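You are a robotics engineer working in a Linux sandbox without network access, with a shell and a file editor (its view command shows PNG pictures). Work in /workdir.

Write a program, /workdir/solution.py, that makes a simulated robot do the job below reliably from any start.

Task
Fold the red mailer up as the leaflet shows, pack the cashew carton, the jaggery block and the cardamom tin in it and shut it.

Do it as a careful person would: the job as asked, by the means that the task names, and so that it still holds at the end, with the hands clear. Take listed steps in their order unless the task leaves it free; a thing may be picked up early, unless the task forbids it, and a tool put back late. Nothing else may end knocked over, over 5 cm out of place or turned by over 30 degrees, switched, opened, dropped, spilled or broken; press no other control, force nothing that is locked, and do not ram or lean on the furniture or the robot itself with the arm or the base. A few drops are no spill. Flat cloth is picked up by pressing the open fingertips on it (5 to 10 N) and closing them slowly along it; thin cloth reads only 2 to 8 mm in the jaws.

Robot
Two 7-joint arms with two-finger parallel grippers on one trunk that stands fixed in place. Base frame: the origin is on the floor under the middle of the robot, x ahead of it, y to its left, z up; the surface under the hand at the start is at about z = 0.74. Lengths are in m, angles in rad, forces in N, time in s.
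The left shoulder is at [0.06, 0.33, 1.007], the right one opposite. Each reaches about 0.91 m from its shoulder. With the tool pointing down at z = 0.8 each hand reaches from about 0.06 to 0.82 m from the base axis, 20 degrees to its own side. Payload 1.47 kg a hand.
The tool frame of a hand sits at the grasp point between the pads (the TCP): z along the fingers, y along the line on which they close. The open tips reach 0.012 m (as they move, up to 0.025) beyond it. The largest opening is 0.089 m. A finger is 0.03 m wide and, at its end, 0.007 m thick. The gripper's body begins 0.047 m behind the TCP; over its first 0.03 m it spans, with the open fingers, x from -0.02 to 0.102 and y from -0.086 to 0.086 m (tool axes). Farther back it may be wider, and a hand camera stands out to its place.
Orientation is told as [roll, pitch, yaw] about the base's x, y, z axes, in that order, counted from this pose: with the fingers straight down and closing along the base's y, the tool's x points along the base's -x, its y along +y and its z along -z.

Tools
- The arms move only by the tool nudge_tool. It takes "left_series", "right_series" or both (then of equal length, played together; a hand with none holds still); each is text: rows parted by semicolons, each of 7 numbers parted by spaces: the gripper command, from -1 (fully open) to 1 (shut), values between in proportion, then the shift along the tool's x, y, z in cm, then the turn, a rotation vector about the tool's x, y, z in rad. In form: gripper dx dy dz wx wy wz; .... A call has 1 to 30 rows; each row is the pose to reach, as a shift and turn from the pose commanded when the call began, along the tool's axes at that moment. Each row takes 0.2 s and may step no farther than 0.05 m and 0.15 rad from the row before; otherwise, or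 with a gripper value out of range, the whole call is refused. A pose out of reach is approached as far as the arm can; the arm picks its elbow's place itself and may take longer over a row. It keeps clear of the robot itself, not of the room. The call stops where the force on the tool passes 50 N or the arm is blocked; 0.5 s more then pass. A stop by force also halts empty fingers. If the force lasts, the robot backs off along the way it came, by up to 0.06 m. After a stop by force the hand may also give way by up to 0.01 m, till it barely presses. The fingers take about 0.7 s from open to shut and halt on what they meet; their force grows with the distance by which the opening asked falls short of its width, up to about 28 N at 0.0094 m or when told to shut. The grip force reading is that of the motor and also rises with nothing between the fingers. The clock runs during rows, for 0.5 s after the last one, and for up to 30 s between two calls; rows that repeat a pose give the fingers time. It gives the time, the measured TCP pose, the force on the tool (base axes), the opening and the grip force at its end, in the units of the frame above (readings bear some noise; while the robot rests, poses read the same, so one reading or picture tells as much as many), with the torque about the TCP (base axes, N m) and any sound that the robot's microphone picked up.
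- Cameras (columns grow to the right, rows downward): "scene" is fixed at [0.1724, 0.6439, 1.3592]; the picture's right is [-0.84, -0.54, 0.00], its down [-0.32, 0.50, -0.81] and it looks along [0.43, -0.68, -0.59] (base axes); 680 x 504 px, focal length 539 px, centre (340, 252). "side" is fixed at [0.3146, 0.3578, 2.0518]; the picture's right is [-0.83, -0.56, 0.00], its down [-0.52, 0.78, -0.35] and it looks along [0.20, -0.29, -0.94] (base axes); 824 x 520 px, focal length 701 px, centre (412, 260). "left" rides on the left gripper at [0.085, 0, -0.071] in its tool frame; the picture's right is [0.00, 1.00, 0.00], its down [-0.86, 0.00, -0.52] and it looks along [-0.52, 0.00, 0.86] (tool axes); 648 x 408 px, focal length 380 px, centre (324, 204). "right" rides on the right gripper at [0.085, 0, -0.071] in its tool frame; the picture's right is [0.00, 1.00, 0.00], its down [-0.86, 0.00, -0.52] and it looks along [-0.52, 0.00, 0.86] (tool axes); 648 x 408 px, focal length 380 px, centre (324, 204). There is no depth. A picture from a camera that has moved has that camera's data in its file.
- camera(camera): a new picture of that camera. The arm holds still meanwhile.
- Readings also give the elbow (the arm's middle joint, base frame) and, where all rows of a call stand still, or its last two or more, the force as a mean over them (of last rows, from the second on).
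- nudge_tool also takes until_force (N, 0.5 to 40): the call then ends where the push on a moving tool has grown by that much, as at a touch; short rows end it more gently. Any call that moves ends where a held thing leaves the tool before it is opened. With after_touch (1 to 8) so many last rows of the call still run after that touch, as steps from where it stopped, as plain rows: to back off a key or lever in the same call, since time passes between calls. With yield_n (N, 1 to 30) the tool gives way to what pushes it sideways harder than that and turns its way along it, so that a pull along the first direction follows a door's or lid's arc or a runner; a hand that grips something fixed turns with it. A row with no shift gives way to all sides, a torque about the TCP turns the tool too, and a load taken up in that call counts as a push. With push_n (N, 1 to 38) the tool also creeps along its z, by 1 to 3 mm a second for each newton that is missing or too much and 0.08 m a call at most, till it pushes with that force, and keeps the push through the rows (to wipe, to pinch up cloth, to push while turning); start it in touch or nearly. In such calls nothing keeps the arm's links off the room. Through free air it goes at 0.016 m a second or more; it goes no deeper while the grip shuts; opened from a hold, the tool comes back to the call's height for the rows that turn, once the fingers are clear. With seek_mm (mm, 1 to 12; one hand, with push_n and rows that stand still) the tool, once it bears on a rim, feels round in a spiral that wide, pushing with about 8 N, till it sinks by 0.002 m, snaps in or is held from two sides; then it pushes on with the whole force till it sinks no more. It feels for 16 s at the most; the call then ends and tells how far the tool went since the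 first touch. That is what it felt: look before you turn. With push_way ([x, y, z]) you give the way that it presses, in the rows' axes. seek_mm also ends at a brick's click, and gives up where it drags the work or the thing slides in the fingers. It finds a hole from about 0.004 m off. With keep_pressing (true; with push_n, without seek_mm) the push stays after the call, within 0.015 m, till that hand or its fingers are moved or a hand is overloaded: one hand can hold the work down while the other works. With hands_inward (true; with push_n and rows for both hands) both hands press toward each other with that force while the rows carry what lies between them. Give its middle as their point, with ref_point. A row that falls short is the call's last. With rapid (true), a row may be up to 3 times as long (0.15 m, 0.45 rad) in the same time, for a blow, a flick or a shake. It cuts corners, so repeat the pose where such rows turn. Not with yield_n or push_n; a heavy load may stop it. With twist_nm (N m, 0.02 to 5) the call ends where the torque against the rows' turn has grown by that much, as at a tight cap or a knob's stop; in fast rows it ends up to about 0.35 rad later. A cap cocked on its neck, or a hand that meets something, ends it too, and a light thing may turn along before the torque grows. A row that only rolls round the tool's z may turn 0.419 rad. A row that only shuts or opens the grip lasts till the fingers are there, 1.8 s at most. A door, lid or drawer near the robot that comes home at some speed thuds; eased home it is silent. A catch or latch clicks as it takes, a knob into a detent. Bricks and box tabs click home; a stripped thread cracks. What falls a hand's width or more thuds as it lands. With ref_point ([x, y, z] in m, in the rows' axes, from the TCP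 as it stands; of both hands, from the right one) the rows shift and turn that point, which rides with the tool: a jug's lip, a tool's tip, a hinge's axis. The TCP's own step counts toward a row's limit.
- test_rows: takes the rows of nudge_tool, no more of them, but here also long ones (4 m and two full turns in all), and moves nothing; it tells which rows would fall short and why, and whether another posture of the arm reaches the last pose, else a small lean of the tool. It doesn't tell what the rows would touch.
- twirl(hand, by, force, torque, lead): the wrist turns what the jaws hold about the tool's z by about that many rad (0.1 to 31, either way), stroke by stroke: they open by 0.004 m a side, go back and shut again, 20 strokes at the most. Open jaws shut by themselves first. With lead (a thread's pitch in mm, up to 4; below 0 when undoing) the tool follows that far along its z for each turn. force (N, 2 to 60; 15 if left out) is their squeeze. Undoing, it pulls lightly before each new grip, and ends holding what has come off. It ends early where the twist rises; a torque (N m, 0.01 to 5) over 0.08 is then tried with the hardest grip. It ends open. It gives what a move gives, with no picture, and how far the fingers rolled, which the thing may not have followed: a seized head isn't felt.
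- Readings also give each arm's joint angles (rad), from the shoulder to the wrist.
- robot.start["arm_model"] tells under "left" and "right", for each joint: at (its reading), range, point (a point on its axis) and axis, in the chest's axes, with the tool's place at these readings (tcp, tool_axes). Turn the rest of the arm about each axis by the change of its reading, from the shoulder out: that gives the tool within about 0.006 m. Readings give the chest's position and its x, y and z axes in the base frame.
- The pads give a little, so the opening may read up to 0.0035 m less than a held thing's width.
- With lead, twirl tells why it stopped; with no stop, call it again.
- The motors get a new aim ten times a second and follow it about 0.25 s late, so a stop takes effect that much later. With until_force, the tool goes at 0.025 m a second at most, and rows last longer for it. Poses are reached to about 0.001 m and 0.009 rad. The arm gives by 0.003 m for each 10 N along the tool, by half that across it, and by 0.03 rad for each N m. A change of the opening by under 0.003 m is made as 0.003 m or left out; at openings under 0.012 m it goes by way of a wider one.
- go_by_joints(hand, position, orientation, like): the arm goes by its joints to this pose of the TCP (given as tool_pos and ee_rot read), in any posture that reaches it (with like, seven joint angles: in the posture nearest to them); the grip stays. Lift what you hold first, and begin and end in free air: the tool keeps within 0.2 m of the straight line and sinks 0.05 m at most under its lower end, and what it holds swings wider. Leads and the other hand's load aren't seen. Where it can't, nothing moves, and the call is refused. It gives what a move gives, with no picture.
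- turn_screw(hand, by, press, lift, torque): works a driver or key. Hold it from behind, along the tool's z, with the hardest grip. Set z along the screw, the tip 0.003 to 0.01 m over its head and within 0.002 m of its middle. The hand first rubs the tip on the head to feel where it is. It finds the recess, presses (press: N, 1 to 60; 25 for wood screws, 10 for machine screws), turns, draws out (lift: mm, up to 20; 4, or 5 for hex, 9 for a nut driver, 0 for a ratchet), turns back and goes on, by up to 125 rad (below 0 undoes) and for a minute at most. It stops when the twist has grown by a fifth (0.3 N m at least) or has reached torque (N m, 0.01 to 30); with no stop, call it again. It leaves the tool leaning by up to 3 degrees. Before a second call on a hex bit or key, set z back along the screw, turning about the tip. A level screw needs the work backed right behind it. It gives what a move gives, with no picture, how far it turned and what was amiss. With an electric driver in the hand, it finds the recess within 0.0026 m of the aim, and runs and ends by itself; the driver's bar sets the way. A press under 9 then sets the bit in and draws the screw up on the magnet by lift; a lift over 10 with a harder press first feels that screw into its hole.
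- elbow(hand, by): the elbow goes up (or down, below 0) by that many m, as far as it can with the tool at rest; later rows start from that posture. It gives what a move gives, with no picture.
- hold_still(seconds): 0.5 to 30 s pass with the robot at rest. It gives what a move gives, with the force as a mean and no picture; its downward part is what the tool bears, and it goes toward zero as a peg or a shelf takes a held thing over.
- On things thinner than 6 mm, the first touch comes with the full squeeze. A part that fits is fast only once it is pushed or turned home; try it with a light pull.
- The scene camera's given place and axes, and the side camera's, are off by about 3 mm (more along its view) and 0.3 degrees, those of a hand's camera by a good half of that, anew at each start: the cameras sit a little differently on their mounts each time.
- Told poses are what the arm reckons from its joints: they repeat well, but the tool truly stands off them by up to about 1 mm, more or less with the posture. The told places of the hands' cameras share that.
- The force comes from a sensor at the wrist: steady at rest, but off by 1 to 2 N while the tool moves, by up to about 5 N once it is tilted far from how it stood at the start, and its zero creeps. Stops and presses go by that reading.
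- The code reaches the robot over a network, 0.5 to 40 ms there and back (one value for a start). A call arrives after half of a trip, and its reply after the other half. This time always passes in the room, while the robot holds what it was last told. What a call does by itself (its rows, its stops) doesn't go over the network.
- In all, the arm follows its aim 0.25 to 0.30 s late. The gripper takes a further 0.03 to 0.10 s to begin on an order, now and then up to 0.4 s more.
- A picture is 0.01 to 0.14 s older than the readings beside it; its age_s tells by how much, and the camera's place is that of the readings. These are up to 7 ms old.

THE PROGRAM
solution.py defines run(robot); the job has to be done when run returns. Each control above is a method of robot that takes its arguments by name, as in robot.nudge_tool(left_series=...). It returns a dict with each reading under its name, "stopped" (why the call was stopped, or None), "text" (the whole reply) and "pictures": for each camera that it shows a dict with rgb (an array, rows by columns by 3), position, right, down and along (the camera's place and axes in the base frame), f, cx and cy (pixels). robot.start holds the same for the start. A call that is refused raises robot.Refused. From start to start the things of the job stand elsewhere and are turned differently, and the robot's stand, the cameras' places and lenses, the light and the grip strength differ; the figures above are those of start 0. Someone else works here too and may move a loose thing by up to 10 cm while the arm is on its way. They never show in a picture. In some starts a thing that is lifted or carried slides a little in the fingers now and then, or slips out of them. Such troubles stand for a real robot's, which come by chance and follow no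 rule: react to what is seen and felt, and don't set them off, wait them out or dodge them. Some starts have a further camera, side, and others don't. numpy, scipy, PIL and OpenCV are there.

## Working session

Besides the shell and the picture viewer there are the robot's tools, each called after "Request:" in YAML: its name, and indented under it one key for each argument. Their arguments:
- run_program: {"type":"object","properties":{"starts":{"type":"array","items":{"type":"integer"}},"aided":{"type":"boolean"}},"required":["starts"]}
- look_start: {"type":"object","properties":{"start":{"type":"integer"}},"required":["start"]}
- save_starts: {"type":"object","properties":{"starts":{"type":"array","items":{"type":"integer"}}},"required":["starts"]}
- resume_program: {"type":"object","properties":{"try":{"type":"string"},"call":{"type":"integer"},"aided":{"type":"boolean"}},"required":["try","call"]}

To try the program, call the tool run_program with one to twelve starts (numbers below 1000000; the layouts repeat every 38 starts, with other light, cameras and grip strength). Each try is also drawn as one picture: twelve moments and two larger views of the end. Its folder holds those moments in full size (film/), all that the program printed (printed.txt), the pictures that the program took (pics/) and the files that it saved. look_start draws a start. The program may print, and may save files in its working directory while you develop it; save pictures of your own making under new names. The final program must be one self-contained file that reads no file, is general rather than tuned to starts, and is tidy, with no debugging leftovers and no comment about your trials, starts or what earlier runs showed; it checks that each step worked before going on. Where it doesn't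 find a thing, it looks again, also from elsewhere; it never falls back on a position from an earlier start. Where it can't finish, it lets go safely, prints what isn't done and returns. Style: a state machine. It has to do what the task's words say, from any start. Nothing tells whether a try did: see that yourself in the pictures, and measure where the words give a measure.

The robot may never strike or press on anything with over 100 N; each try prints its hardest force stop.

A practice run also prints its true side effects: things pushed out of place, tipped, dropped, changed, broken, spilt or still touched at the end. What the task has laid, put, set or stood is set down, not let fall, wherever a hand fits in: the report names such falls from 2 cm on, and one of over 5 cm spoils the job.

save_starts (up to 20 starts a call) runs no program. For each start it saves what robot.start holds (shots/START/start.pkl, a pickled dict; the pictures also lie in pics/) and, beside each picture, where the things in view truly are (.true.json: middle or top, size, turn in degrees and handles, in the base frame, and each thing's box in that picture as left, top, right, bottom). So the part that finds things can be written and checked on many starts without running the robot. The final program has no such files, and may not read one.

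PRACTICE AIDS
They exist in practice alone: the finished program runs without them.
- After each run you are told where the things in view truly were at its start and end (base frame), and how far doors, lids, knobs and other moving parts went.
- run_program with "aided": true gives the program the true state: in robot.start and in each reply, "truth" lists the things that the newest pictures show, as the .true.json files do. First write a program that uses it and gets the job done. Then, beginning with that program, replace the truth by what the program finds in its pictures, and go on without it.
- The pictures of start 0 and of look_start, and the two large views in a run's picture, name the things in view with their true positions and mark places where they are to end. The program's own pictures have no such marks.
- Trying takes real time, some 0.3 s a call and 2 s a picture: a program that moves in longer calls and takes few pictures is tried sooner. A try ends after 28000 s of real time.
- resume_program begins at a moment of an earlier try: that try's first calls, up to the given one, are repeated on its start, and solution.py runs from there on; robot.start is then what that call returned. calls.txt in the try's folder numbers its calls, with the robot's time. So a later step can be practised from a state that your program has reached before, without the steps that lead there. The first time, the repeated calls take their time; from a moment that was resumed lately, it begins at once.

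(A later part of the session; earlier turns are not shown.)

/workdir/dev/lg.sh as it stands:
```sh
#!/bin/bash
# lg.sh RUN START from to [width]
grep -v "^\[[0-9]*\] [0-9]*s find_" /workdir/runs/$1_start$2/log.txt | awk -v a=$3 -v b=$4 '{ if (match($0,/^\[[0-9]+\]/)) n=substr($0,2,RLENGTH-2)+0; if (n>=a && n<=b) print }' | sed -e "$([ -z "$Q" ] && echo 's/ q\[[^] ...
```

```bash
cd /workdir && cat src/d_job.py | sed -n 420,760p
```

```text
        rocking = [(35, 7, 5), (35, 7, -5), (37, 7, 5), (39, 7, -5), (36, 13, 0), (36, 0, 5), (41, 7, -5), (15, 7, 0)]
        if abs(hand.joints()[5]) < 0.3:  # a nearly straight wrist jerks if it rocks back under load
            rocking = [(36, 7, 0), (36, 13, 0), (37, 0, 0), (40, 7, 0), (39, 7, -5), (8, 13, -5), (8, 13, 0), (25, 7, 0)]
        for force, gap, rock in [(20, 7, 0), (30, 7, 0)] + 5 * rocking:
            if hand.clicks >= 2:
                press(22, 13, 0)
                hand.wait(4)
                return
            try:
                press(force, gap, rock)
                if force >= 20:
                    stiffness = max(stiffness * max(hand.force()[2] / force, 0.8), 0.5)
            except Stopped:
                stiffness *= 1.2

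    def is_closed(self, side):
        """Only a wall that is held by its tabs stands upright."""
        closed = self.mailer.folds[f'{side} wall'] > 78
        if closed:
            self.mailer.folds.update(finished(side))
        return closed

    def raise_right_wall(self):
        if not self.left.pressing:
            self.hold_base(self.left, 270, 36)
        self.raise_strip(self.right)
        self.left.let_up()
        self.left.move(pose(20, -3, 110, 270, 22), pose(0, -10, 170, 270, 10))
        self.look()
        return 'close_right_wall'

    def close_right_wall(self):
        """The left hand draws the left ears down, which stands both end walls up, while the right one rolls."""
        hand = self.left

        def draw(gap, depth, force):
            hand.move(opened(hand.aim(), gap) - pose(z=depth), step=1)
            hand.push(-force * UP, *[hand.aim()] * 4)

        if self.is_closed('right'):
            return 'slide_over'
        self.right.park(15, 65)
        hand.move(pose(SIDE, 0, 150, 270, gap=72), pose(SIDE, 0, 95, 270, gap=72))
        hand.move(pose(SIDE, 0, 78, 270, gap=72), step=10)
        check(hand.touch(15, 3), 'the fingers did not meet the ears')
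        draw(72, 0, 9)
        draw(48, 4, 7)
        self.roll_wall(self.right, lambda: draw(26, 6, 9))
        self.right.move(FRONT_VIEW + pose(60))
        hand.let_up()
        hand.move(pose(SIDE, 0, 130, 270), SIDE_VIEW)
        self.look({'front': 87, 'back': 87, 'right wall': 90})
        check(self.is_closed('right'), 'the right wall has sprung open')
        return 'slide_over'

    def hold_right_wall(self, lean=5):
        hand = self.right
        grip = hand.leaned(pose(SIDE, -8, 36, away=-lean), (0, -1))
        hand.park(0, 40)
        hand.move(opened(grip, 40) + pose(z=64))
        hand.settle()
        hand.pinch(grip)
        check(7 < hand.opening() < 13, 'the right wall is not between the fingers')

    def slide_over(self):
        """Use the room that the right side has left, and go on holding the mailer by that wall."""
        plan = along_outline([(-235, -60), (95, -60), (95, 60), (-235, 60)], 20)
        room = along_outline([(0, -60), (215, -60), (215, 125), (0, 125)], 20)
        path = self.clear_path(plan, room, self.mailer.place[1], 4, -80)
        self.left.park(180)
        self.hold_right_wall()
        self.right.carry(path)
        self.look()
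        return 'close_left_wall'

    def close_left_wall(self):
        if not self.is_closed('left'):
            if not self.right.pinching:
                self.left.park(180)
                self.hold_right_wall()
            self.raise_strip(self.left)
            self.roll_wall(self.left)
            self.right.release()
        drive({hand: [FRONT_VIEW] for hand in self.hands})
        self.look({'front': 90, 'back': 90, 'left wall': 90})
        check(self.is_closed('left'), 'the left wall has sprung open')
        return 'pack'

    def in_mailer(self, name):
        """Where one of the goods lies in the mailer and how it is turned from how it should lie, or None."""
        x, y, _ = self.right.local(self.goods[name][:3])
        half = GOODS[name].symmetry / 2
        if abs(x) < SIDE and abs(y) < HALF_DEPTH:
            return vec(x, y, (self.goods[name][3] - self.mailer.yaw - 90 + half) % (2 * half) - half)

    def is_placed(self, name):
        """Whether it lies where it leaves room for the other goods and for the lid's flaps."""
        place, slack = self.in_mailer(name), vec(9, 9, 10) + self.corrections[name] * vec(2, 2, 15)
        return place is not None and np.all(np.abs(place - (*GOODS[name].spot, 0)) < slack)

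    def has_room(self, p, name):
        """Whether the right hand gets to p, clear of the mailer, its upright lid and all other goods."""
        points = hand_points(p)
        blocks = [(vec(0, 0, 0), 0, (190, 122, 142)), (vec(0, 80, 165), 0, (284, 60, 180))]
        blocks += [(self.right.local(place[:3]), place[3] - self.mailer.yaw, GOODS[other].size)
                   for other, place in self.goods.items() if other != name]
        return self.right.reaches(p) and points[-16:, 2].min() > 25 and not any(
            np.all(np.abs((points - middle) @ turned(z=yaw)) < vec(*size) / 2 + 4, axis=1).any() for middle, yaw, size in blocks)

    def grasp_for(self, name):
        """The best grip on one of the goods; if possible, the one in which it goes into the mailer."""
        good, place = GOODS[name], self.goods[name]
        if self.in_mailer(name) is not None:
            x, y, turn = self.in_mailer(name)
            roll = -turn if turn < 38 else good.symmetry - turn
            return Grasp(pose(x, y, place[2] + 5, roll, -x / 4, -12 - max(y, 0) / 3, good.size[1] + 12), good.size[1], good.lean)
        grasps = [Grasp(leaning(self.right.local(place[:3]), roll, lean, min(width + 26, FULL_GAP)), width, lean)
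                  for lean in (good.lean, *sorted(range(-40, 41, 4), key=abs))
                  for width, turn in ((good.size[1], 90), (good.size[0], 0))
                  for roll in self.rolls(self.mailer.yaw - place[3] + turn, good.symmetry)]
        for grasp in grasps:
            if all(self.has_room(drawn_back(grasp.pose, distance), name) for distance in (0, 45)):
                return grasp
        raise Failed(f'the {name} is out of reach')

    def rolls(self, roll, symmetry):
        """All rolls of the right hand that are as good as this one for a thing of this symmetry."""
        return np.arange((roll + 8) % symmetry - 8, 300 + self.mailer.yaw, symmetry)

    def travel(self, p, name):
        """Take the right hand to p, on its errand for one of the goods, by the least crowded of a few ways."""
        def crowding(way):
            return sum(not self.has_room(row, name) for row in hand.rows(way, 15))

        hand, start = self.right, self.right.aim()
        beside = [station(roll, hand.gap) + pose(40) for roll in (start[3], p[3])]
        ways = [[p], [pose(*start[:3], *p[3:]), p], [pose(*p[:3], *start[3:]), p], [*beside, p]]
        hand.move(*min(ways, key=crowding), step=35)

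    def locate(self, name):
        """Find one of the goods: from above where it was, else from higher up and elsewhere. Returns how far it had moved."""
        hand, before = self.right, self.goods[name]
        x, y, z = hand.local(before[:3])
        close = INSIDE_VIEW if x < SIDE else drawn_back(hand.leaned(pose(max(x, 190), y, z, 0, 0, -8, FULL_GAP)), 115)
        for view in (close, pose(max(x, 225), y - 40, 270, gap=FULL_GAP), INSIDE_VIEW, pose(170, -90, 250, gap=FULL_GAP)):
            self.travel(hand.leaned(view), name)
            place = self.eyes.find_good(name, before, self.eyes.views(['right'] if view is close else CAMERAS))
            if place is not None:
                self.goods[name] = place
                return norm((place - before)[:2])
        raise Failed(f'the {name} is not to be seen')

    def pick(self, name):
        """Take one of the goods, with a last look on the way down. Returns the grasp, or None if it has been moved."""
        hand, grasp = self.right, self.grasp_for(name)
        p, before = grasp.pose, self.goods[name]
        self.travel(drawn_back(p, 95), name)
        if self.in_mailer(name) is None:
            hand.move(drawn_back(p, 45), step=25)
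            place = self.eyes.find_good(name, before, self.eyes.views(['right']))
            if place is None or norm((place - before)[:2]) > 10:
                hand.move(drawn_back(p, 95))
                return None
            p = p + pose(*hand.local(place[:3]) - hand.local(before[:3]))
        hand.move(drawn_back(p, 45), drawn_back(p, 22), step=20)
        check(not hand.move(p, step=5, until_force=6) or hand.here()[2] < p[2] + 6, f'the fingers do not get round the {name}')
        p[2] = hand.aim()[2]
        hand.move(opened(p, grasp.width + 6), step=5)
        hand.move(*[opened(p, grasp.width - 5)] * 2)
        check(-3.5 < hand.opening() - grasp.width < 7, f'the {name} is not between the fingers')
        hand.loaded = True
        hand.shift(z=34, step=15)
        return grasp

    def set_down(self, name, p, slide=0):
        hand = self.right
        check(hand.holds_load(), f'the {name} slipped out')
        self.goods[name] = vec(*placed(p[:2], self.mailer.place), p[2], self.mailer.yaw + 90)
        hand.move(p + pose(z=26), step=15)
        hand.move(p - pose(z=12), step=4, until_force=3)
        hand.loaded = False
        p = hand.here() + pose(0, slide, 1)
        hand.move(p, step=4)
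        p = opened(p, hand.opening() + 9)
        hand.move(p, p)
        hand.move(drawn_back(p, 100), step=20)

    def pack(self):
        """One step for the next of the goods: bring it nearer, put it in its place, or find it there."""
        name = next((name for name in GOODS if name not in self.packed), None)
        if name is None:
            return 'slide_away'
        if norm(self.left.aim() - PACKING_VIEW) > 40:
            self.right.park(0, FULL_GAP)
            self.left.park(270)
            self.left.move(PACKING_VIEW)
        for _ in range(3):
            if self.locate(name) < 20:
                break
        if self.in_mailer(name) is not None:
            if self.look() > 5:
                return 'pack'
            if self.is_placed(name):
                self.packed.append(name)
                return 'pack'
            self.corrections[name] += 1
            if abs(self.right.local(self.goods[name][:3])[0]) > 49:
                self.draw_off_wall(name)
                return 'pack'
        if grasp := self.pick(name):
            if (grasp.width, grasp.lean) == (GOODS[name].size[1], GOODS[name].lean):
                self.put_in(name)
            else:
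                self.bring_nearer(name, grasp)
        return 'pack'

    def put_in(self, name):
        hand, good = self.right, GOODS[name]
        x, y = good.spot[0], good.spot[1] - good.slide

        def held(*point, out=0.0):
            return pose(*point, 0, out, -good.lean, hand.gap)

        if self.in_mailer(name) is None:
            self.travel(held(200, -20, 52), name)
            self.look()
            check(hand.holds_load(), f'the {name} slipped out')
            hand.move(held(180, -12, 102), held(x * 0.7, min(y, -5), 102, out=-x / 4), step=35)
        self.set_down(name, held(x, y, CARD + good.size[2] / 2 + 3, out=-x / 4), good.slide)

    def bring_nearer(self, name, grasp):
        """Set what the hand holds on the table beside the mailer, turned so that it can be taken in the right grip."""
        hand, good, start = self.right, GOODS[name], self.right.aim()
        rolls = sorted(self.rolls(90 * (grasp.width != good.size[1]), good.symmetry), key=lambda roll: abs(roll - start[3]))
        for goal in [leaning((182, y, good.size[2] / 2), roll, grasp.lean, hand.gap) for y in (-20, -80) for roll in rolls]:
            if self.has_room(opened(goal, grasp.width + 26), name):
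                self.travel(pose(*goal[:2], start[2], *goal[3:]), name)
                self.set_down(name, goal)
                hand.park(0, FULL_GAP)
                return
        raise Failed(f'no free place for the {name}')

    def draw_off_wall(self, name):
        """Press the fingertips on one of the goods in the mailer and draw it inward, so that a finger fits beside it."""
        hand, height = self.right, GOODS[name].size[2]
        x, y, _ = hand.local(self.goods[name][:3])
        start = leaning((np.clip(x, -53, 53), y + 12, height + 20), 0, 12 + max(y, 0) / 3, 16)
        self.travel(drawn_back(start, 70), name)
        if not hand.move(start, step=5, until_force=4):
            hand.touch(20, 4)
        check(hand.here()[2] - dip(start) < 2 * height + 8, f'the fingers do not get to the {name}')
        start = hand.here() + pose(*hand.give(-9 * UP))
        hand.move(start, start + pose(-0.7 * x, -0.5 * y), step=3)
        hand.move(drawn_back(hand.aim(), 90), step=20)

    def slide_away(self):
        """Make room in front of the mailer for the wrists, which will come forward with the lid."""
        x, _, yaw = self.mailer.place
        self.hold_right_wall(20)
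        self.right.carry(self.clear_path(BOX_PLAN, BOX_PLAN, 565, yaw, x))
        self.right.release()
        return 'fold_wings'

    def fold_wings(self):
        """Both hands fold the wings in and bring the lid down until they are between the side walls."""
        def both(*poses):
            drive(dict.fromkeys(self.hands, poses))

        folds = self.mailer.folds
        for hand in self.hands:
            hand.park(90, 60)
        both(holding_wing(0, 0, 60) + pose(50, -12, 30))
        self.look()
        starts = {hand: vec(folds[hand.name + ' wing'], folds['back'] + folds['lid'] - 90) for hand in self.hands}
        grips = {hand: holding_wing(*start, 60 - start[0] / 3) for hand, start in starts.items()}
        drive({hand: [drawn_back(p, 35), p, *[opened(p, 0)] * 3] for hand, p in grips.items()}, step=20)
        check(all(1.5 < hand.opening() < 6 for hand in self.hands), 'a wing is not between the fingers')
        drive({hand: [holding_wing(*angles) for angles in np.linspace(start, (97, max(start[1], 0)), 16)[1:]]
               for hand, start in starts.items()})
        both(*[holding_wing(97, tilt) for tilt in steps(max(starts[self.left][1], 0), 35, 5)])
        check(all(norm(hand.force()) < 12 for hand in self.hands), 'a wing is caught on its wall')
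        folds.update({'lid': 35, 'left wing': 88, 'right wing': 88})
        self.left.pinching = True
        self.leave_wing(self.right)
        return 'crease_tuck'

    def leave_wing(self, hand):
        p = holding_wing(92, self.mailer.folds['lid'], 20)
        hand.pinching = False
        hand.move(p, p, drawn_back(p, 34), drawn_back(p, 34) + pose(65, 0, 20), pose(190, -30, 170, 180, 0, -5))

    def crease_tuck(self):
        hand, folds = self.right, self.mailer.folds
        if min(folds['left wing'], folds['right wing']) < 75:
            return 'fold_wings'
        start = folds['lid'], folds['tuck']
        hand.park(180)
        hand.move(drawn_back(holding_tuck(*start, 50), 70))
        hand.move(holding_tuck(*start, 50), *[holding_tuck(*start)] * 3, step=25)
        check(1.5 < hand.opening() < 6, 'the tuck flap is not between the fingers')
        if self.left.pinching:
            self.leave_wing(self.left)
        self.back_up_mailer()
        hand.move(*[holding_tuck(*angles) for angles in [*steps(start, (55, 30), 5), *steps((55, 30), (52, 98), 7)]])
        hand.wait(4)
        hand.move(*[holding_tuck(*angles) for angles in steps((52, 98), (38 if start[0] < 50 else 24, 58), 6)])
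        check(hand.opening() > 1.5, 'the tuck flap slipped out of the fingers')
        hand.release(60)
        hand.move(pose(110, -25, 205, 130, 45, 0, 55))
        self.look({'lid': 36, 'tuck': 55})
        check(self.tuck_is_ready(), 'the lid and its tuck flap do not stay as they were bent')
        return 'shut_lid'

    def tuck_is_ready(self):
        return self.mailer.folds['lid'] < 55 and self.mailer.folds['lid'] + self.mailer.folds['tuck'] > 70

    def back_up_mailer(self):
        """Set the left fingers behind the back wall, so that the mailer cannot slide away."""
        stop = pose(0, HALF_DEPTH + 15.5, 45, 180, 42, 20)
        if norm(self.left.aim() - stop) > 40:
            self.left.park(180)
            self.left.move(pose(165, 0, 140, 180), pose(150, 110, 100, 180, 30, 20), stop + pose(0, 25))
        self.left.move(stop, step=6)

    def shut_lid(self):
        """One finger bends the tuck flap in behind the front wall while the other brings the lid down."""
        hand, folds = self.right, self.mailer.folds
        stages = [(33, 30, 50, 0), (39, 70, 48, 0), (44, 95, 42, 6), (50, 112, 38, 12), (60, 117, 33, 12), (72, 110, 18, 6)]
        tucked = folds['lid'] > 55 and folds['tuck'] > 78
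        if not tucked and not self.tuck_is_ready():
            return 'crease_tuck'
        self.back_up_mailer()
        hand.move(astride_tuck(*stages[0]) + pose(z=10))
        hand.settle()
        if not tucked:
            hand.move(*[astride_tuck(*stage) for a, b in zip(stages, stages[1:]) for stage in np.linspace(a, b, 5)[1:]])
        hand.move(over_lid(-44, 84, -2, 36), over_lid(-52, 84, -12, 44), step=5)
        hand.touch(30 + 12 * self.visits['shut_lid'], 25)
        lowest = hand.here()[2] - dip(hand.here())
        hand.shift(z=85)
        drive({hand: [FRONT_VIEW], self.left: [self.left.aim() + pose(40, 30, 50), pose(170, 40, 170, 200, 20), SIDE_VIEW]})
```

```bash
cd /workdir && cat src/c_hand.py
```

```text
# ---------------------------------------------------------------- the hands

def overhang(gap):
    """How far the fingertips reach beyond the TCP."""
    return np.interp(gap, [0, 22, 33, 45, 56, 67, 78, 89], [24.5, 24.9, 24.4, 23.5, 21.8, 19.4, 16.3, 12.3])


def pose(x=0.0, y=0.0, z=0.0, roll=0.0, out=0.0, away=0.0, gap=0.0):
    """A hand's pose: the middle of its fingertips, its roll, its lean and its opening.

    At roll 0 the camera is on the robot's side, at 90 toward the other hand, at 180 on
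    the far side and at 270 on the outside. The wrist leans by `out` and `away`.
    """
    return vec(x, y, z, roll, out, away, gap)


def station(roll, gap=0.0):
    """Beside the mailer, where a hand can turn freely."""
    return pose(225, -40, 150, roll, gap=gap)


def opened(p, gap):
    return pose(*p[:6], gap)


def attitude(p):
    """The directions of a right hand's camera, closing line and fingers, as columns."""
    return turned(-p[5], p[4]) @ turned(z=-90 - p[3]) @ np.diag([1, -1, -1])


def drawn_back(p, distance):
    return p + pose(*-distance * attitude(p)[:, 2])


def dip(p):
    """How far the lowest corner of the fingertips lies under their middle."""
    return np.abs(attitude(p)[2, :2]) @ vec(PAD_WIDTH / 2, p[6] / 2 + PAD_THICKNESS)


def hand_points(p):
    """Points on the fingers, the linkage and the camera of a hand."""
    half = p[6] / 2
    levels = [(0, -15, 15, 0), (0, -15, 15, half + PAD_THICKNESS), (46, -15, 15, half + 19),
              (62, -20, 20, 50 + 0.8 * half), (85, -20, 102, 25), (120, -58, 102, 35)]
    points = [(x, y, -height) for height, *ends, side in levels for x in np.linspace(*ends, 4) for y in (-side, side)]
    return p[:3] + points @ attitude(p).T


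class Hand:
    """One arm, moved in the mailer's frame, mirrored so that +x is always its own side."""

    def __init__(self, robot, name, mailer, readings):
        self.robot, self.name, self.mailer, self.readings = robot, name, mailer, readings
        self.sign = 1 if name == 'right' else -1
        self.shoulder = to_bench(SHOULDER * vec(1, -self.sign, 1))
        self.settle()
        self.gap = self.opening()
        self.pressing = self.pinching = self.loaded = False
        self.clicks = 0

    def measured(self):
        axes = Rotation.from_euler('xyz', self.readings[self.name + '_ee_rot']).as_matrix()
        return to_bench(self.readings[self.name + '_tool_pos']), BENCH @ axes @ TOOL_DOWN

    def opening(self):
        return 1000 * self.readings[self.name + '_gripper_width']

    def joints(self):
        return self.readings[self.name + '_joint angles']

    def frame(self):
        return turned(z=self.mailer.yaw) @ np.diag([self.sign, 1, 1])

    def local(self, point):
        return self.frame().T @ (point - self.mailer.origin)

    def force(self):
        return self.frame().T @ BENCH @ self.readings[self.name + '_wrist_force']

    def to_tool(self, p):
        axes = self.frame() @ attitude(p) @ np.diag([1, self.sign, 1])
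        return self.mailer.origin + self.frame() @ p[:3] - axes[:, 2] * overhang(p[6]), axes

    def to_pose(self, tcp, axes, gap):
        camera, _, down = (self.frame().T @ axes).T
        lean = np.arctan2(np.hypot(*down[:2]), -down[2])
        out, away = np.degrees(-down[:2] / np.sinc(lean / np.pi))
        camera = turned(away, -out) @ camera
        least = self.sign * self.mailer.yaw - 45
        roll = (-90 - np.degrees(np.arctan2(camera[1], camera[0])) - least) % 360 + least
        return pose(*self.local(tcp + axes[:, 2] * overhang(gap)), roll, out, away, gap)

    def aim(self):
        """The pose last commanded."""
        return self.to_pose(self.tcp, self.axes, self.gap)

    def here(self):
        """The pose last measured."""
        return self.to_pose(*self.measured(), self.gap)

    def settle(self):
        """Count further moves from the measured pose; for a hand that bears no load."""
        self.tcp, self.axes = self.measured()

    def reaches(self, p):
        tcp, axes = self.to_tool(p)
        return norm(tcp - WRIST * axes[:, 2] - self.shoulder) < REACH

    def leaned(self, p, way=None):
        """The pose p, leaning toward the shoulder, or that way, as much as the arm needs to reach it."""
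        way = (self.local(self.shoulder) - p[:3])[:2] if way is None else way
        choices = [p + pose(out=way[0], away=way[1]) * lean / norm(way) for lean in range(31)]
        return next(filter(self.reaches, choices), choices[-1])

    def on_bench(self, x, y, z, roll=0.0, gap=0.0):
        """An upright pose given in the (mirrored) bench frame."""
        return pose(*self.local(vec(self.sign * x, y, z)), roll + self.sign * self.mailer.yaw, gap=gap)

    def rows(self, poses, step):
        rows, last = [], self.aim()
        for p in poses:
            change = p - last
            turn = np.degrees(Rotation.from_matrix(attitude(last).T @ attitude(last + change / 10)).magnitude()) * 10
            turn = max(turn, norm(change[3:6]))
            count = int(max(norm(change[:3]) / step, turn / 7.8, abs(change[6]) / 30) * 0.999) + 1
            rows += [last + change * (i + 1) / count for i in range(count)]
            last = p
        return rows

    def series(self, rows):
        lines = []
        for row in rows:
            tcp, axes = self.to_tool(row)
            turn = Rotation.from_matrix(self.axes.T @ axes).as_rotvec()
            grip = np.clip(1 - 2 * row[6] / FULL_GAP, -1, 1)
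            lines.append(' '.join(f'{v:.4f}' for v in (grip, *self.axes.T @ (tcp - self.tcp) / 10, *turn)))
        return '; '.join(lines)

    def move(self, *poses, **options):
        return drive({self: poses}, **options)

    def shift(self, x=0.0, y=0.0, z=0.0, **options):
        return self.move(self.aim() + pose(x, y, z), **options)

    def push(self, force, *poses):
        """Go through the poses while pushing with this force, and keep pushing afterwards."""
        way = self.axes.T @ self.frame() @ force
        self.move(*poses, push_n=float(norm(way)), push_way=(way / norm(way)).tolist(), keep_pressing=True)
        self.follow_creep()
        self.pressing = True

    def follow_creep(self):
        """A pushing tool moves its own aim."""
        self.tcp = self.measured()[0] - self.frame() @ self.give(self.force())

    def give(self, force):
        """How far the command has to lead the tool for it to push with this force."""
        radial = self.frame().T @ (self.tcp - self.shoulder) * vec(1, 1, 0)
        radial /= norm(radial)
        return vec(0.64, 0.64, 0.5) * force + 0.27 * (radial * force[2] + UP * (radial @ force))

    def touch(self, depth, force=2.5):
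        """Feel downward; tells whether something was met."""
        return self.shift(z=-depth, step=2.5, until_force=force)

    def wait(self, seconds):
        self.readings.update(self.robot.hold_still(seconds=seconds))

    def hold_down(self, p, force):
        """Press on the card that lies flat under p, and keep pressing."""
        self.move(pose(*p[:2], dip(p) + CARD + 4, *p[3:]), step=15)
        check(self.touch(12, 3) and self.here()[2] < dip(p) + CARD + 4, 'the hand does not rest on flat card')
        start, lead = self.aim(), pose(*self.give(-force * UP)[:2])
        self.push(-force * UP, *[start + lead * min(1, i / 6) for i in range(1, 9)])

    def let_up(self):
        self.follow_creep()
        self.move(self.here(), self.here() + pose(z=16), step=10)

    def pinch(self, p):
        """Take an upright wall between the fingers from above."""
        self.move(opened(p, 40), p, p, p, step=15)
        self.pinching = True

    def holds_load(self):
        return self.loaded and self.opening() > self.gap + 1.5

    def release(self, distance=70):
        """Open a little and draw back along the fingers."""
        p = opened(self.aim(), min(self.opening() + 20, FULL_GAP))
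        self.pinching = self.loaded = False
        self.move(p, p, drawn_back(p, distance), step=25)

    def carry(self, places):
        """Slide the mailer, which this hand pinches, through the places (x, y and yaw on the bench)."""
        grip, start, tools = self.aim(), self.mailer.place.copy(), []
        for place in places:
            self.mailer.place = place
            tools.append(self.to_tool(grip))
        self.mailer.place = start
        self.move(*[self.to_pose(*tool, 0) for tool in tools], step=15)
        self.mailer.place = places[-1]

    def rearrange(self, p):
        """Go to p by the joints, into the posture with the elbow up."""
        tcp, axes = self.to_tool(p)
        offset = tcp - self.shoulder
        bearing, far = np.arctan2(-self.sign * offset[0], offset[1]), (norm(offset[:2]) - 420) / 250
        twist = np.radians(p[3] - self.sign * self.mailer.yaw - 180) + bearing
        like = [bearing, 0.7 * far, 0, 2.1 - far, 0, 1.2, twist]
        self.readings.update(self.robot.go_by_joints(
            hand=self.name, position=(BENCH.T @ (tcp + TABLE_Z * UP) / 1000).tolist(),
            orientation=Rotation.from_matrix(BENCH.T @ axes @ TOOL_DOWN).as_euler('xyz').tolist(),
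            like=np.clip(like, -3, 3).tolist()))
        self.settle()

    def home(self):
        return self.on_bench(290, 380, 270, 180, self.gap)

    def untwist(self):
        """From above the work: leave a posture with the elbow down or the wrist turned over."""
        joints = self.joints()
        if abs(joints[2]) > 1.4 or abs(joints[4]) > 2.3 or joints[5] < 0:
            self.rearrange(self.home())

    def park(self, roll, gap=0.0):
        """Go beside the mailer and turn to this roll there."""
        self.move(pose(*station(roll)[:3], *self.aim()[3:]))
        self.untwist()
        self.move(station(roll, gap))


def drive(paths, step=40.0, **options):
    """Lead each hand through its poses, all at once. Tells whether a touch (until_force) ended it."""
    rows = {hand: hand.rows(poses, step) for hand, poses in paths.items()}
    total = max(map(len, rows.values()))
    rows = {hand: path + path[-1:] * (total - len(path)) for hand, path in rows.items()}
    first, begin = next(iter(paths)), 0
    while begin < total:
        end = min(total, begin + 30)
        while any(norm((row - path[begin])[3:6]) > 140 for path in rows.values() for row in path[begin:end]):
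            end -= 1
        reply = first.robot.nudge_tool(
            **{hand.name + '_series': hand.series(path[begin:end]) for hand, path in rows.items()}, **options)
        first.readings.update(reply)
        stop = re.search(r'stopped in row (\d+).*', reply['text'])
        if stop:
            end = begin + int(stop[1])
        for hand, path in rows.items():
            (hand.tcp, hand.axes), hand.gap = hand.to_tool(path[end - 1]), path[end - 1][6]
            hand.clicks += ''.join(re.findall(r'heard:.*', reply['text'])).count('click')
            hand.pressing = False
            if reply['stopped']:
                hand.settle()
            elif hand.name + ' hand out of reach' in reply['text'] and 'push_n' not in options:
                short = norm(hand.here() - hand.aim())
                hand.settle()
                check(short < 10, f'the {hand.name} hand cannot get there')
        if reply['stopped']:
            if 'as much as was asked' in reply['text']:
                return True
            if 'left the tool' not in reply['text']:
                raise Stopped(reply['stopped'])
            check(not first.loaded, 'what the hand held slipped out')
            end = max(end - 1, begin + 1)
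        begin = end
    for hand in paths:
        if not options and not hand.pinching and norm(hand.force()) < 1.2 and norm(hand.here() - hand.aim()) > 2:
            hand.settle()
    return False
```

```bash
cd /workdir && Q=1 dev/lg.sh 069 23 6 50 330
```

```text
[6] 4s views<views side m[-143 500 4]
  look2 s325 at[-143 499 4] d[-94.1 -14.3 3.9] F0 B1 L-1 e[ 0. -1.1 -0. ]
  good2 cas [472.2 55.5 18.5] 176 e[ 0.4 -1.9 0.5]
  good2 jag [476.1 148.9 18.5] 181 e[ 0.9 -3.5 0.5]
  good2 car [469.1 -39.4 18. ] 82 e[ 0.8 -1.8 0. ]
## >> raise_front [6] 4s
[7] 34s raise_front l[-8.6 -145. 162.8][142 0 0] F[-0. 0.1 0.5] w18.9 q[0.3 -0.3 0.3 2.5 0.1 1. -0.1] r[148.1 19.1 133.9][149 23 0] F[0. 0.3 0.2] w15.0 q[0.4 0.3 0.1 1.9 0.5 0.8 -0.4] m[0 1 0]
[8] 37s raise_front l[-27.2 -155.9 130.2][180 0 0] F[0.2 -0.2 0.6] w0.0 q[0.2 -0.3 0.4 2.5 0.1 0.9 0.6] r[109.3 51.4 101.3][180 28 0] F[0.2 0.1 0.2] w0.0 q[0.4 0.5 0.1 1.8 0.6 0.7 0.] m[0 1 0]
[9] 37s views<views left m[0 1 0]
[10] 37s views<views right m[0 1 0]
[11] 37s views<views scene m[0 1 0]
[12] 37s views<views side m[0 1 0]
  look8 s316 at[-142 500 4] d[ 0.5 0.6 -0.1] F0 B1 L-1 e[ 0.6 -0.5 -0.1]
[13] 42s raise_front r[59.4 20.5 35.7][180 28 0] F[0.1 0.3 0.1] w0.0 q[0.5 0.6 0.2 1.8 0.7 0.6 -0.] m[-1 1 0]
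[14] 44s hold_down<raise_front r[58.9 20.7 11.1][180 28 0] F[0. 0.3 -0.1] w0.0 q[0.5 0.6 0.2 1.8 0.7 0.5 -0.] m[-1 1 0]
[15] 45s touch<hold_down r[59.1 20.7 3.7][180 28 0] F[0.1 0.2 0.7] w0.0 q[0.5 0.7 0.2 1.8 0.7 0.5 -0.] TOUCH m[-1 1 0]
[16] 47s push<hold_down r[58.8 20.6 1.9][179 30 -1] F[1.7 -4.3 37.1] w0.0 q[0.4 0.7 0.2 1.9 0.7 0.5 -0.1] m[-1 1 0]
[17] 47s views<views left m[-1 1 0]
[18] 47s views<views right m[-1 1 0]
[19] 47s views<views scene m[-1 1 0]
[20] 47s views<views side m[-1 1 0]
  look16 s251 at[-143 500 4] d[-0.2 -0.1 0. ] F0 B1 L-1 e[ 0.3 -0.8 -0.1]
[21] 54s stroke<pry l[-26.9 -150.4 14.7][180 0 0] F[-0.1 -0.4 0.3] w0.0 q[0.2 0.1 0.4 2.6 -0.1 0.5 0.8] m[0 1 0]
[22] 54s stroke<pry l[-27.4 -150. 5.1][180 0 0] F[0.2 -0.1 0.3] w0.0 q[0.2 0.1 0.4 2.6 -0.1 0.4 0.8] m[0 1 0]
[23] 56s touch<stroke l[-26.7 -150.6 0.3][180 0 0] F[0.5 0.3 0.] w0.0 q[0.2 0.1 0.4 2.6 -0.1 0.4 0.8] TOUCH m[0 1 0]
[24] 56s stroke<pry l[-26.7 -146.2 0.6][180 0 0] F[0.3 0.1 0.1] w0.0 q[0.2 0.1 0.4 2.6 -0.1 0.4 0.8] m[0 1 0]
[25] 58s push<stroke l[-26.5 -140.9 0.4][180 0 1] F[1. -14.2 7.] w0.0 q[0.2 0.1 0.4 2.6 -0.1 0.5 0.8] m[0 1 0]
[26] 61s push<stroke l[-26.5 -72.1 52.][180 0 0] F[0.1 0. 0.3] w0.0 q[0.1 0.1 0.4 2.4 -0.1 0.6 0.7] m[-1 2 -1]
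[27] 62s leave<pry l[-27. -119.9 52.1][180 0 0] F[0.6 -0.1 0.2] w0.0 q[0.2 0. 0.4 2.5 -0. 0.6 0.7] m[-1 2 -1]
[28] 63s stroke<pry l[-27. -150.1 15.][180 0 0] F[0.3 -0.3 -0.1] w0.0 q[0.2 0.1 0.4 2.6 -0.1 0.5 0.8] m[-1 2 -1]
[29] 64s stroke<pry l[-27. -150.2 5.2][180 0 0] F[0.6 0.2 0.6] w0.0 q[0.2 0.1 0.4 2.6 -0.1 0.4 0.8] m[-1 2 -1]
[30] 65s touch<stroke l[-26.4 -149.8 -0.1][180 0 0] F[0.3 -0.2 0.3] w0.0 q[0.2 0.1 0.4 2.6 -0.1 0.4 0.8] TOUCH m[-1 2 -1]
[31] 66s stroke<pry l[-26. -145.7 0.3][180 0 0] F[0.4 0.2 0.3] w0.0 q[0.2 0.1 0.4 2.6 -0.1 0.4 0.8] m[-1 2 -1]
[32] 68s push<stroke l[-26.8 -139.3 0.4][180 0 1] F[1.3 -13.9 7.5] w0.0 q[0.2 0.1 0.4 2.6 -0.1 0.5 0.8] m[-1 3 0]
[33] 69s push<stroke l[-25.7 -137.1 9.8][180 0 1] F[0.1 0. 0.] w0.0 q[0.2 0.1 0.4 2.6 -0.1 0.5 0.7] !!stopped in row 5 (right hand): the force on the tool passed its limit at 50 N (the readings are from after the stop); the commanded pose is now the measured one m[-1 5 -1]
## raise_front: stopped in row 5 (right hand): the force on the tool passed its limit at 50 N (the readings are from after the stop); the commanded pose is now the measured one
[34] 71s release<let_go l[-26. -136.7 55.1][180 0 1] F[0.3 0. 0.5] w19.9 q[0.2 -0. 0.4 2.5 0. 0.6 0.7] m[-1 5 -1]
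[35] 72s let_go l[-26.2 -136.8 150.4][180 0 1] F[0.4 -0.3 0.5] w19.9 q[0.2 -0.2 0.4 2.4 0.1 1. 0.6] m[-1 5 -1]
[36] 75s let_go l[223.5 -41.3 149.8][180 0 1] F[0.2 -0.1 0.2] w19.9 q[-0.1 -0.2 0. 2.4 -0. 1. -0.] m[-1 5 -1]
[37] 76s let_up<let_go r[59.3 23.9 19.5][179 31 -2] F[0. 0.4 0.] w0.0 q[0.4 0.6 0.3 1.9 0.8 0.4 -0.1] m[-1 5 -1]
[38] 78s release<let_go r[83. 21.7 57.9][179 31 -2] F[0.1 0.1 -0.2] w19.9 q[0.4 0.5 0.2 1.9 0.7 0.5 -0.1] m[-1 5 -1]
[39] 79s let_go r[83.1 21.9 150.4][179 31 -2] F[0. 0.5 -0.3] w19.9 q[0.4 0.3 0.2 1.9 0.6 0.7 0.] m[-1 5 -1]
[40] 80s let_go r[225.5 -40.7 149.8][179 32 -2] F[0.1 0.1 0.] w19.9 q[0.2 -0. 0.1 2.3 0.8 0.8 -0.3] m[-1 6 -1]
[41] 82s rearrange<take_stock l[154.8 -109.6 269.8][176 0 0] F[0.2 -0.1 0.4] w19.9 q[0.1 -0.5 0. 2.3 0. 1.3 0.1] m[-1 6 -1]
[42] 84s rearrange<take_stock r[423.9 -149.2 269.8][184 0 0] F[0.2 0.5 0.1] w19.9 q[0.1 -0.5 0. 2.3 0. 1.3 0.1] m[-1 5 -1]
[43] 87s take_stock l[131.2 -11.2 290.][266 0 0] F[0.2 0.2 0.] w0.0 q[-0.1 -0.2 0.2 2. 0. 1.3 1.7] r[127.2 -28.9 288.7][274 0 0] F[0.1 0.1 0.] w0.0 q[0.2 0.3 0.5 1.5 -0.1 1.4 2.3] m[-1 5 -1]
[44] 87s views<views left m[-1 6 -1]
[45] 87s views<views right m[-1 6 -1]
[46] 87s views<views scene m[-1 6 -1]
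[47] 87s views<views side m[-1 6 -1]
  look43 s467 at[-143 504 3] d[-0.7 4.4 -1.1] F1 B1 L-1 e[ 0.2 -1.1 0. ]
## >> raise_front [47] 87s
[48] 94s raise_front l[-28. -155.9 130.5][180 0 0] F[0.2 0.1 0.3] w0.0 q[0.3 -0.3 0.4 2.5 0.1 0.9 0.6] r[110.2 52.8 99.7][180 28 0] F[0.2 0.3 0.1] w0.0 q[-0.2 0.6 0.8 1.8 0. 0.6 0.4] m[0 1 0]
[49] 94s views<views left m[0 1 0]
[50] 94s views<views right m[0 1 0]
```

```bash
cd /workdir && echo 26; Q=1 dev/lg.sh 069 26 316 326 330; echo 27;  Q=1 dev/lg.sh 069 27 313 323 330; echo 28; Q=1 dev/lg.sh 069 28 243 268 330
```

```text
26
[316] 622s let_go l[186.2 -16.7 210.5][270 22 0] F[0.4 -1.1 0.2] w20.1 q[-0.7 -0.2 0.6 2.2 0.6 1.2 1.3] m[1 0 0]
[317] 624s let_go l[225.2 -40.2 150.3][270 22 0] F[0.5 -1.3 0.1] w20.1 q[-0.7 -0.2 0.5 2.4 0.6 1. 1.1] m[1 0 0]
[318] 626s rearrange<take_stock l[217. -113.7 269.4][176 0 0] F[-0.2 -0.8 0.6] w20.1 q[0.1 -0.5 0. 2.3 0. 1.3 0.1] m[1 0 0]
[319] 629s rearrange<take_stock r[362.1 -150.4 270.3][184 0 0] F[0.1 0.6 -0.1] w88.7 q[0.1 -0.5 0. 2.4 0. 1.3 0.1] m[1 0 0]
[320] 632s take_stock l[130.8 -11.5 290.][267 0 0] F[0.2 -1. 0.6] w0.0 q[-0.1 -0.1 0.3 1.9 0. 1.3 1.8] r[128. -28.5 289.9][274 0 0] F[0.2 0.4 0.3] w0.0 q[0.1 0.1 0.5 1.7 -0.1 1.4 2.2] m[1 0 0]
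[321] 632s views<views left m[1 0 0]
[322] 632s views<views right m[1 0 0]
[323] 632s views<views scene m[1 0 0]
[324] 632s views<views side m[1 0 0]
  look320 s332 at[-80 507 4] d[ 0.3 -0.2 -0. ] F92 B91 L-2 e[-0.3 -0. 0. ]
## >> pack [324] 632s
[325] 638s park<pack r[224.8 -40.3 149.8][274 0 0] F[0.1 0.2 0.1] w0.0 q[0. 0. 0.4 2.2 -0. 0.9 2.]
[326] 643s park<pack r[225. -40.2 150.][129 0 0] F[0. 0.2 -0.3] w47.6 q[0. 0. 0.4 2.2 -0. 0.9 -0.5]
27
[313] 595s let_go r[347.1 66.9 176.9][1 -1 -8] F[0.2 -0. 0.] w88.8 q[-2.9 -0.2 3. 1.9 0. 0.9 -3.1] m[1 0 0]
[314] 596s let_go r[225.4 -39.7 150.1][1 -1 -8] F[0.3 -0.1 0.] w88.8 q[-2.3 0. 2.8 2.3 -0.1 0.8 -2.7] m[1 0 0]
[315] 598s rearrange<take_stock l[217. -120. 269.3][176 0 0] F[0.2 0.4 -0.5] w19.9 q[0.1 -0.5 0. 2.3 0. 1.3 0.1] m[1 0 0]
[316] 602s rearrange<take_stock r[362.2 -159.3 270.4][184 0 0] F[0.2 0.3 -0.2] w88.8 q[0.1 -0.5 0. 2.4 0. 1.3 0.1] m[1 0 0]
[317] 605s take_stock l[131.7 -11.5 290.5][266 0 0] F[0.2 0.2 -0.2] w0.0 q[-0.1 -0.1 0.3 1.9 0. 1.3 1.8] r[127.8 -29.2 290.2][274 0 0] F[0.1 0.2 -0.1] w0.0 q[0.1 0.2 0.5 1.6 -0.1 1.4 2.2] m[1 0 0]
[318] 605s views<views left m[1 0 0]
[319] 605s views<views right m[1 0 0]
[320] 605s views<views scene m[1 0 0]
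[321] 605s views<views side m[1 0 0]
  look317 s311 at[-81 514 4] d[ 0.1 -0.5 0.1] F91 B91 L-1 e[-0.4 -0.2 0.2]
## >> pack [321] 605s
[322] 611s park<pack r[224.3 -40.3 149.3][274 0 0] F[0.4 -0. -0.2] w0.0 q[0. 0.1 0.4 2.1 -0. 1. 2.]
[323] 616s park<pack r[223.9 -39.8 149.8][129 0 0] F[0.3 0.1 -0.2] w47.9 q[-0. 0.1 0.4 2.1 -0. 0.9 -0.5]
28
[243] 510s roll_wall<close_left_wall l[90.5 -5. 104.2][0 0 -20] F[0.2 -0.3 0.5] w36.5 q[2.4 0.2 -2.1 2.6 0.2 0.3 -3.]
[244] 512s release<close_left_wall r[88.4 -14. 104.7][0 0 -5] F[-0.2 0.1 -0.3] w29.4 q[0.1 0.6 0.9 1.7 -0.6 1. -2.1] rT=85
[245] 514s close_left_wall l[99.9 -69.8 201.3][0 0 -8] F[-0.1 -0.5 0.] w0.0 q[2.8 0.5 -2.6 2.5 0.2 1. -3.1] r[99.2 -70.7 199.5][0 0 -8] F[-0.2 0.3 0.1] w0.0 q[-0.1 0.3 1. 1.9 -0.4 1.1 -2.1] m[0 -1 0] F=93
[246] 514s views<views left m[0 -1 0]
[247] 514s views<views right m[0 -1 0]
[248] 514s views<views scene m[0 -1 0]
[249] 514s views<views side m[0 -1 0]
  look245 s309 at[-159 507 4] d[ 0.7 -0.7 0. ] F91 B89 L-1 lO88 e[ 0.4 -0. -0.2]
## >> pack [249] 514s
[250] 520s park<pack r[223.8 -40.7 149.6][0 0 -8] F[-0.6 0. -0.3] w0.0 q[-0.4 0.1 1. 2.2 -0.2 0.8 -2.5]
[251] 522s park<pack r[224.5 -40.7 149.6][0 0 0] F[-0.2 0.1 -0.3] w89.0 q[-0.4 0.3 1. 2. -0.3 1. -2.4]
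[252] 523s park<pack l[170.6 -52. 171.6][0 0 -8] F[0. -0.4 0.] w0.0 q[3.1 0.4 -3. 2.5 0. 0.8 -3.1] !!left hand OOR: row 3 (row 3: joint 1, 3, 7 at its end; short by 0.027 m and 0.017 rad)
## pack: the left hand cannot get there
[253] 524s release<let_go r[224.7 -40.3 194.5][0 0 0] F[-0.1 0.5 -0.4] w89.0 q[-0.4 0.2 1. 2. -0.2 1.1 -2.5]
[254] 525s let_go r[224.1 -40.4 194.3][0 0 0] F[-0.2 0.3 -0.3] w89.0 q[-0.4 0.2 1. 2. -0.2 1.1 -2.5]
[255] 526s let_go r[225. -39.3 149.5][0 0 0] F[-0.2 0.3 -0.2] w89.0 q[-0.4 0.3 1. 2. -0.3 1. -2.4]
[256] 527s release<let_go l[169. -58.2 216.7][1 0 -8] F[0.1 -0.3 -0.3] w19.8 q[3. 0.4 -3. 2.5 0. 1. -3.1]
[257] 528s let_go l[169. -57.9 216.6][1 0 -8] F[0.1 -0.4 -0.2] w19.8 q[3. 0.4 -3. 2.5 0. 1. -3.1]
[258] 529s let_go l[178.2 -55.6 209.8][1 -1 -8] F[0. -0.5 -0.4] w19.8 q[3.1 0.4 -3.1 2.5 0. 1. -3.1] !!left hand OOR: row 1 (row 1: joint 1, 3, 7 at its end; short by 0.018 m and 0.017 rad)
## letting go: the left hand cannot get there
[259] 533s rearrange<take_stock l[140.1 -117.2 269.9][176 0 0] F[0.3 -0.1 0.] w19.8 q[0.1 -0.5 0. 2.3 0. 1.3 0.1] F=90
[260] 537s rearrange<take_stock r[438.1 -159.3 270.][184 0 0] F[-0.5 0.4 -0.3] w89.0 q[0.1 -0.5 0. 2.4 0. 1.3 0.1]
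[261] 540s take_stock l[130.7 -11. 289.7][266 0 0] F[-0.1 -0.2 -0.1] w0.0 q[-0.1 -0.2 0.2 2. 0. 1.3 1.6] r[128.7 -27.5 291.][274 0 0] F[-0.3 0.4 -0.2] w0.0 q[0.3 0.3 0.5 1.4 -0.1 1.4 2.4]
[262] 540s views<views left
[263] 540s views<views right
[264] 540s views<views scene
[265] 540s views<views side
  look261 s327 at[-160 507 4] d[-1. -0.3 -0.1] F92 B90 L-1 e[-0.6 -0.7 -0. ]
## >> pack [265] 540s
[266] 546s park<pack r[225.1 -41. 150.3][274 0 0] F[-0.2 0.2 0.] w0.0 q[0.1 0.2 0.4 2. -0.1 1. 2.2] m[1 0 0]
[267] 551s park<pack r[225. -40.5 150.6][130 0 0] F[-0.3 0.3 -0.2] w48.0 q[-0. 0.2 0.6 2. -0.1 1. -0.3] m[1 0 0]
[268] 555s park<pack r[225.1 -40.9 150.2][0 0 0] F[-0.2 0.3 0.] w89.0 q[-0.3 0.2 0.9 2. -0.2 1. -2.5] m[1 0 0]
```

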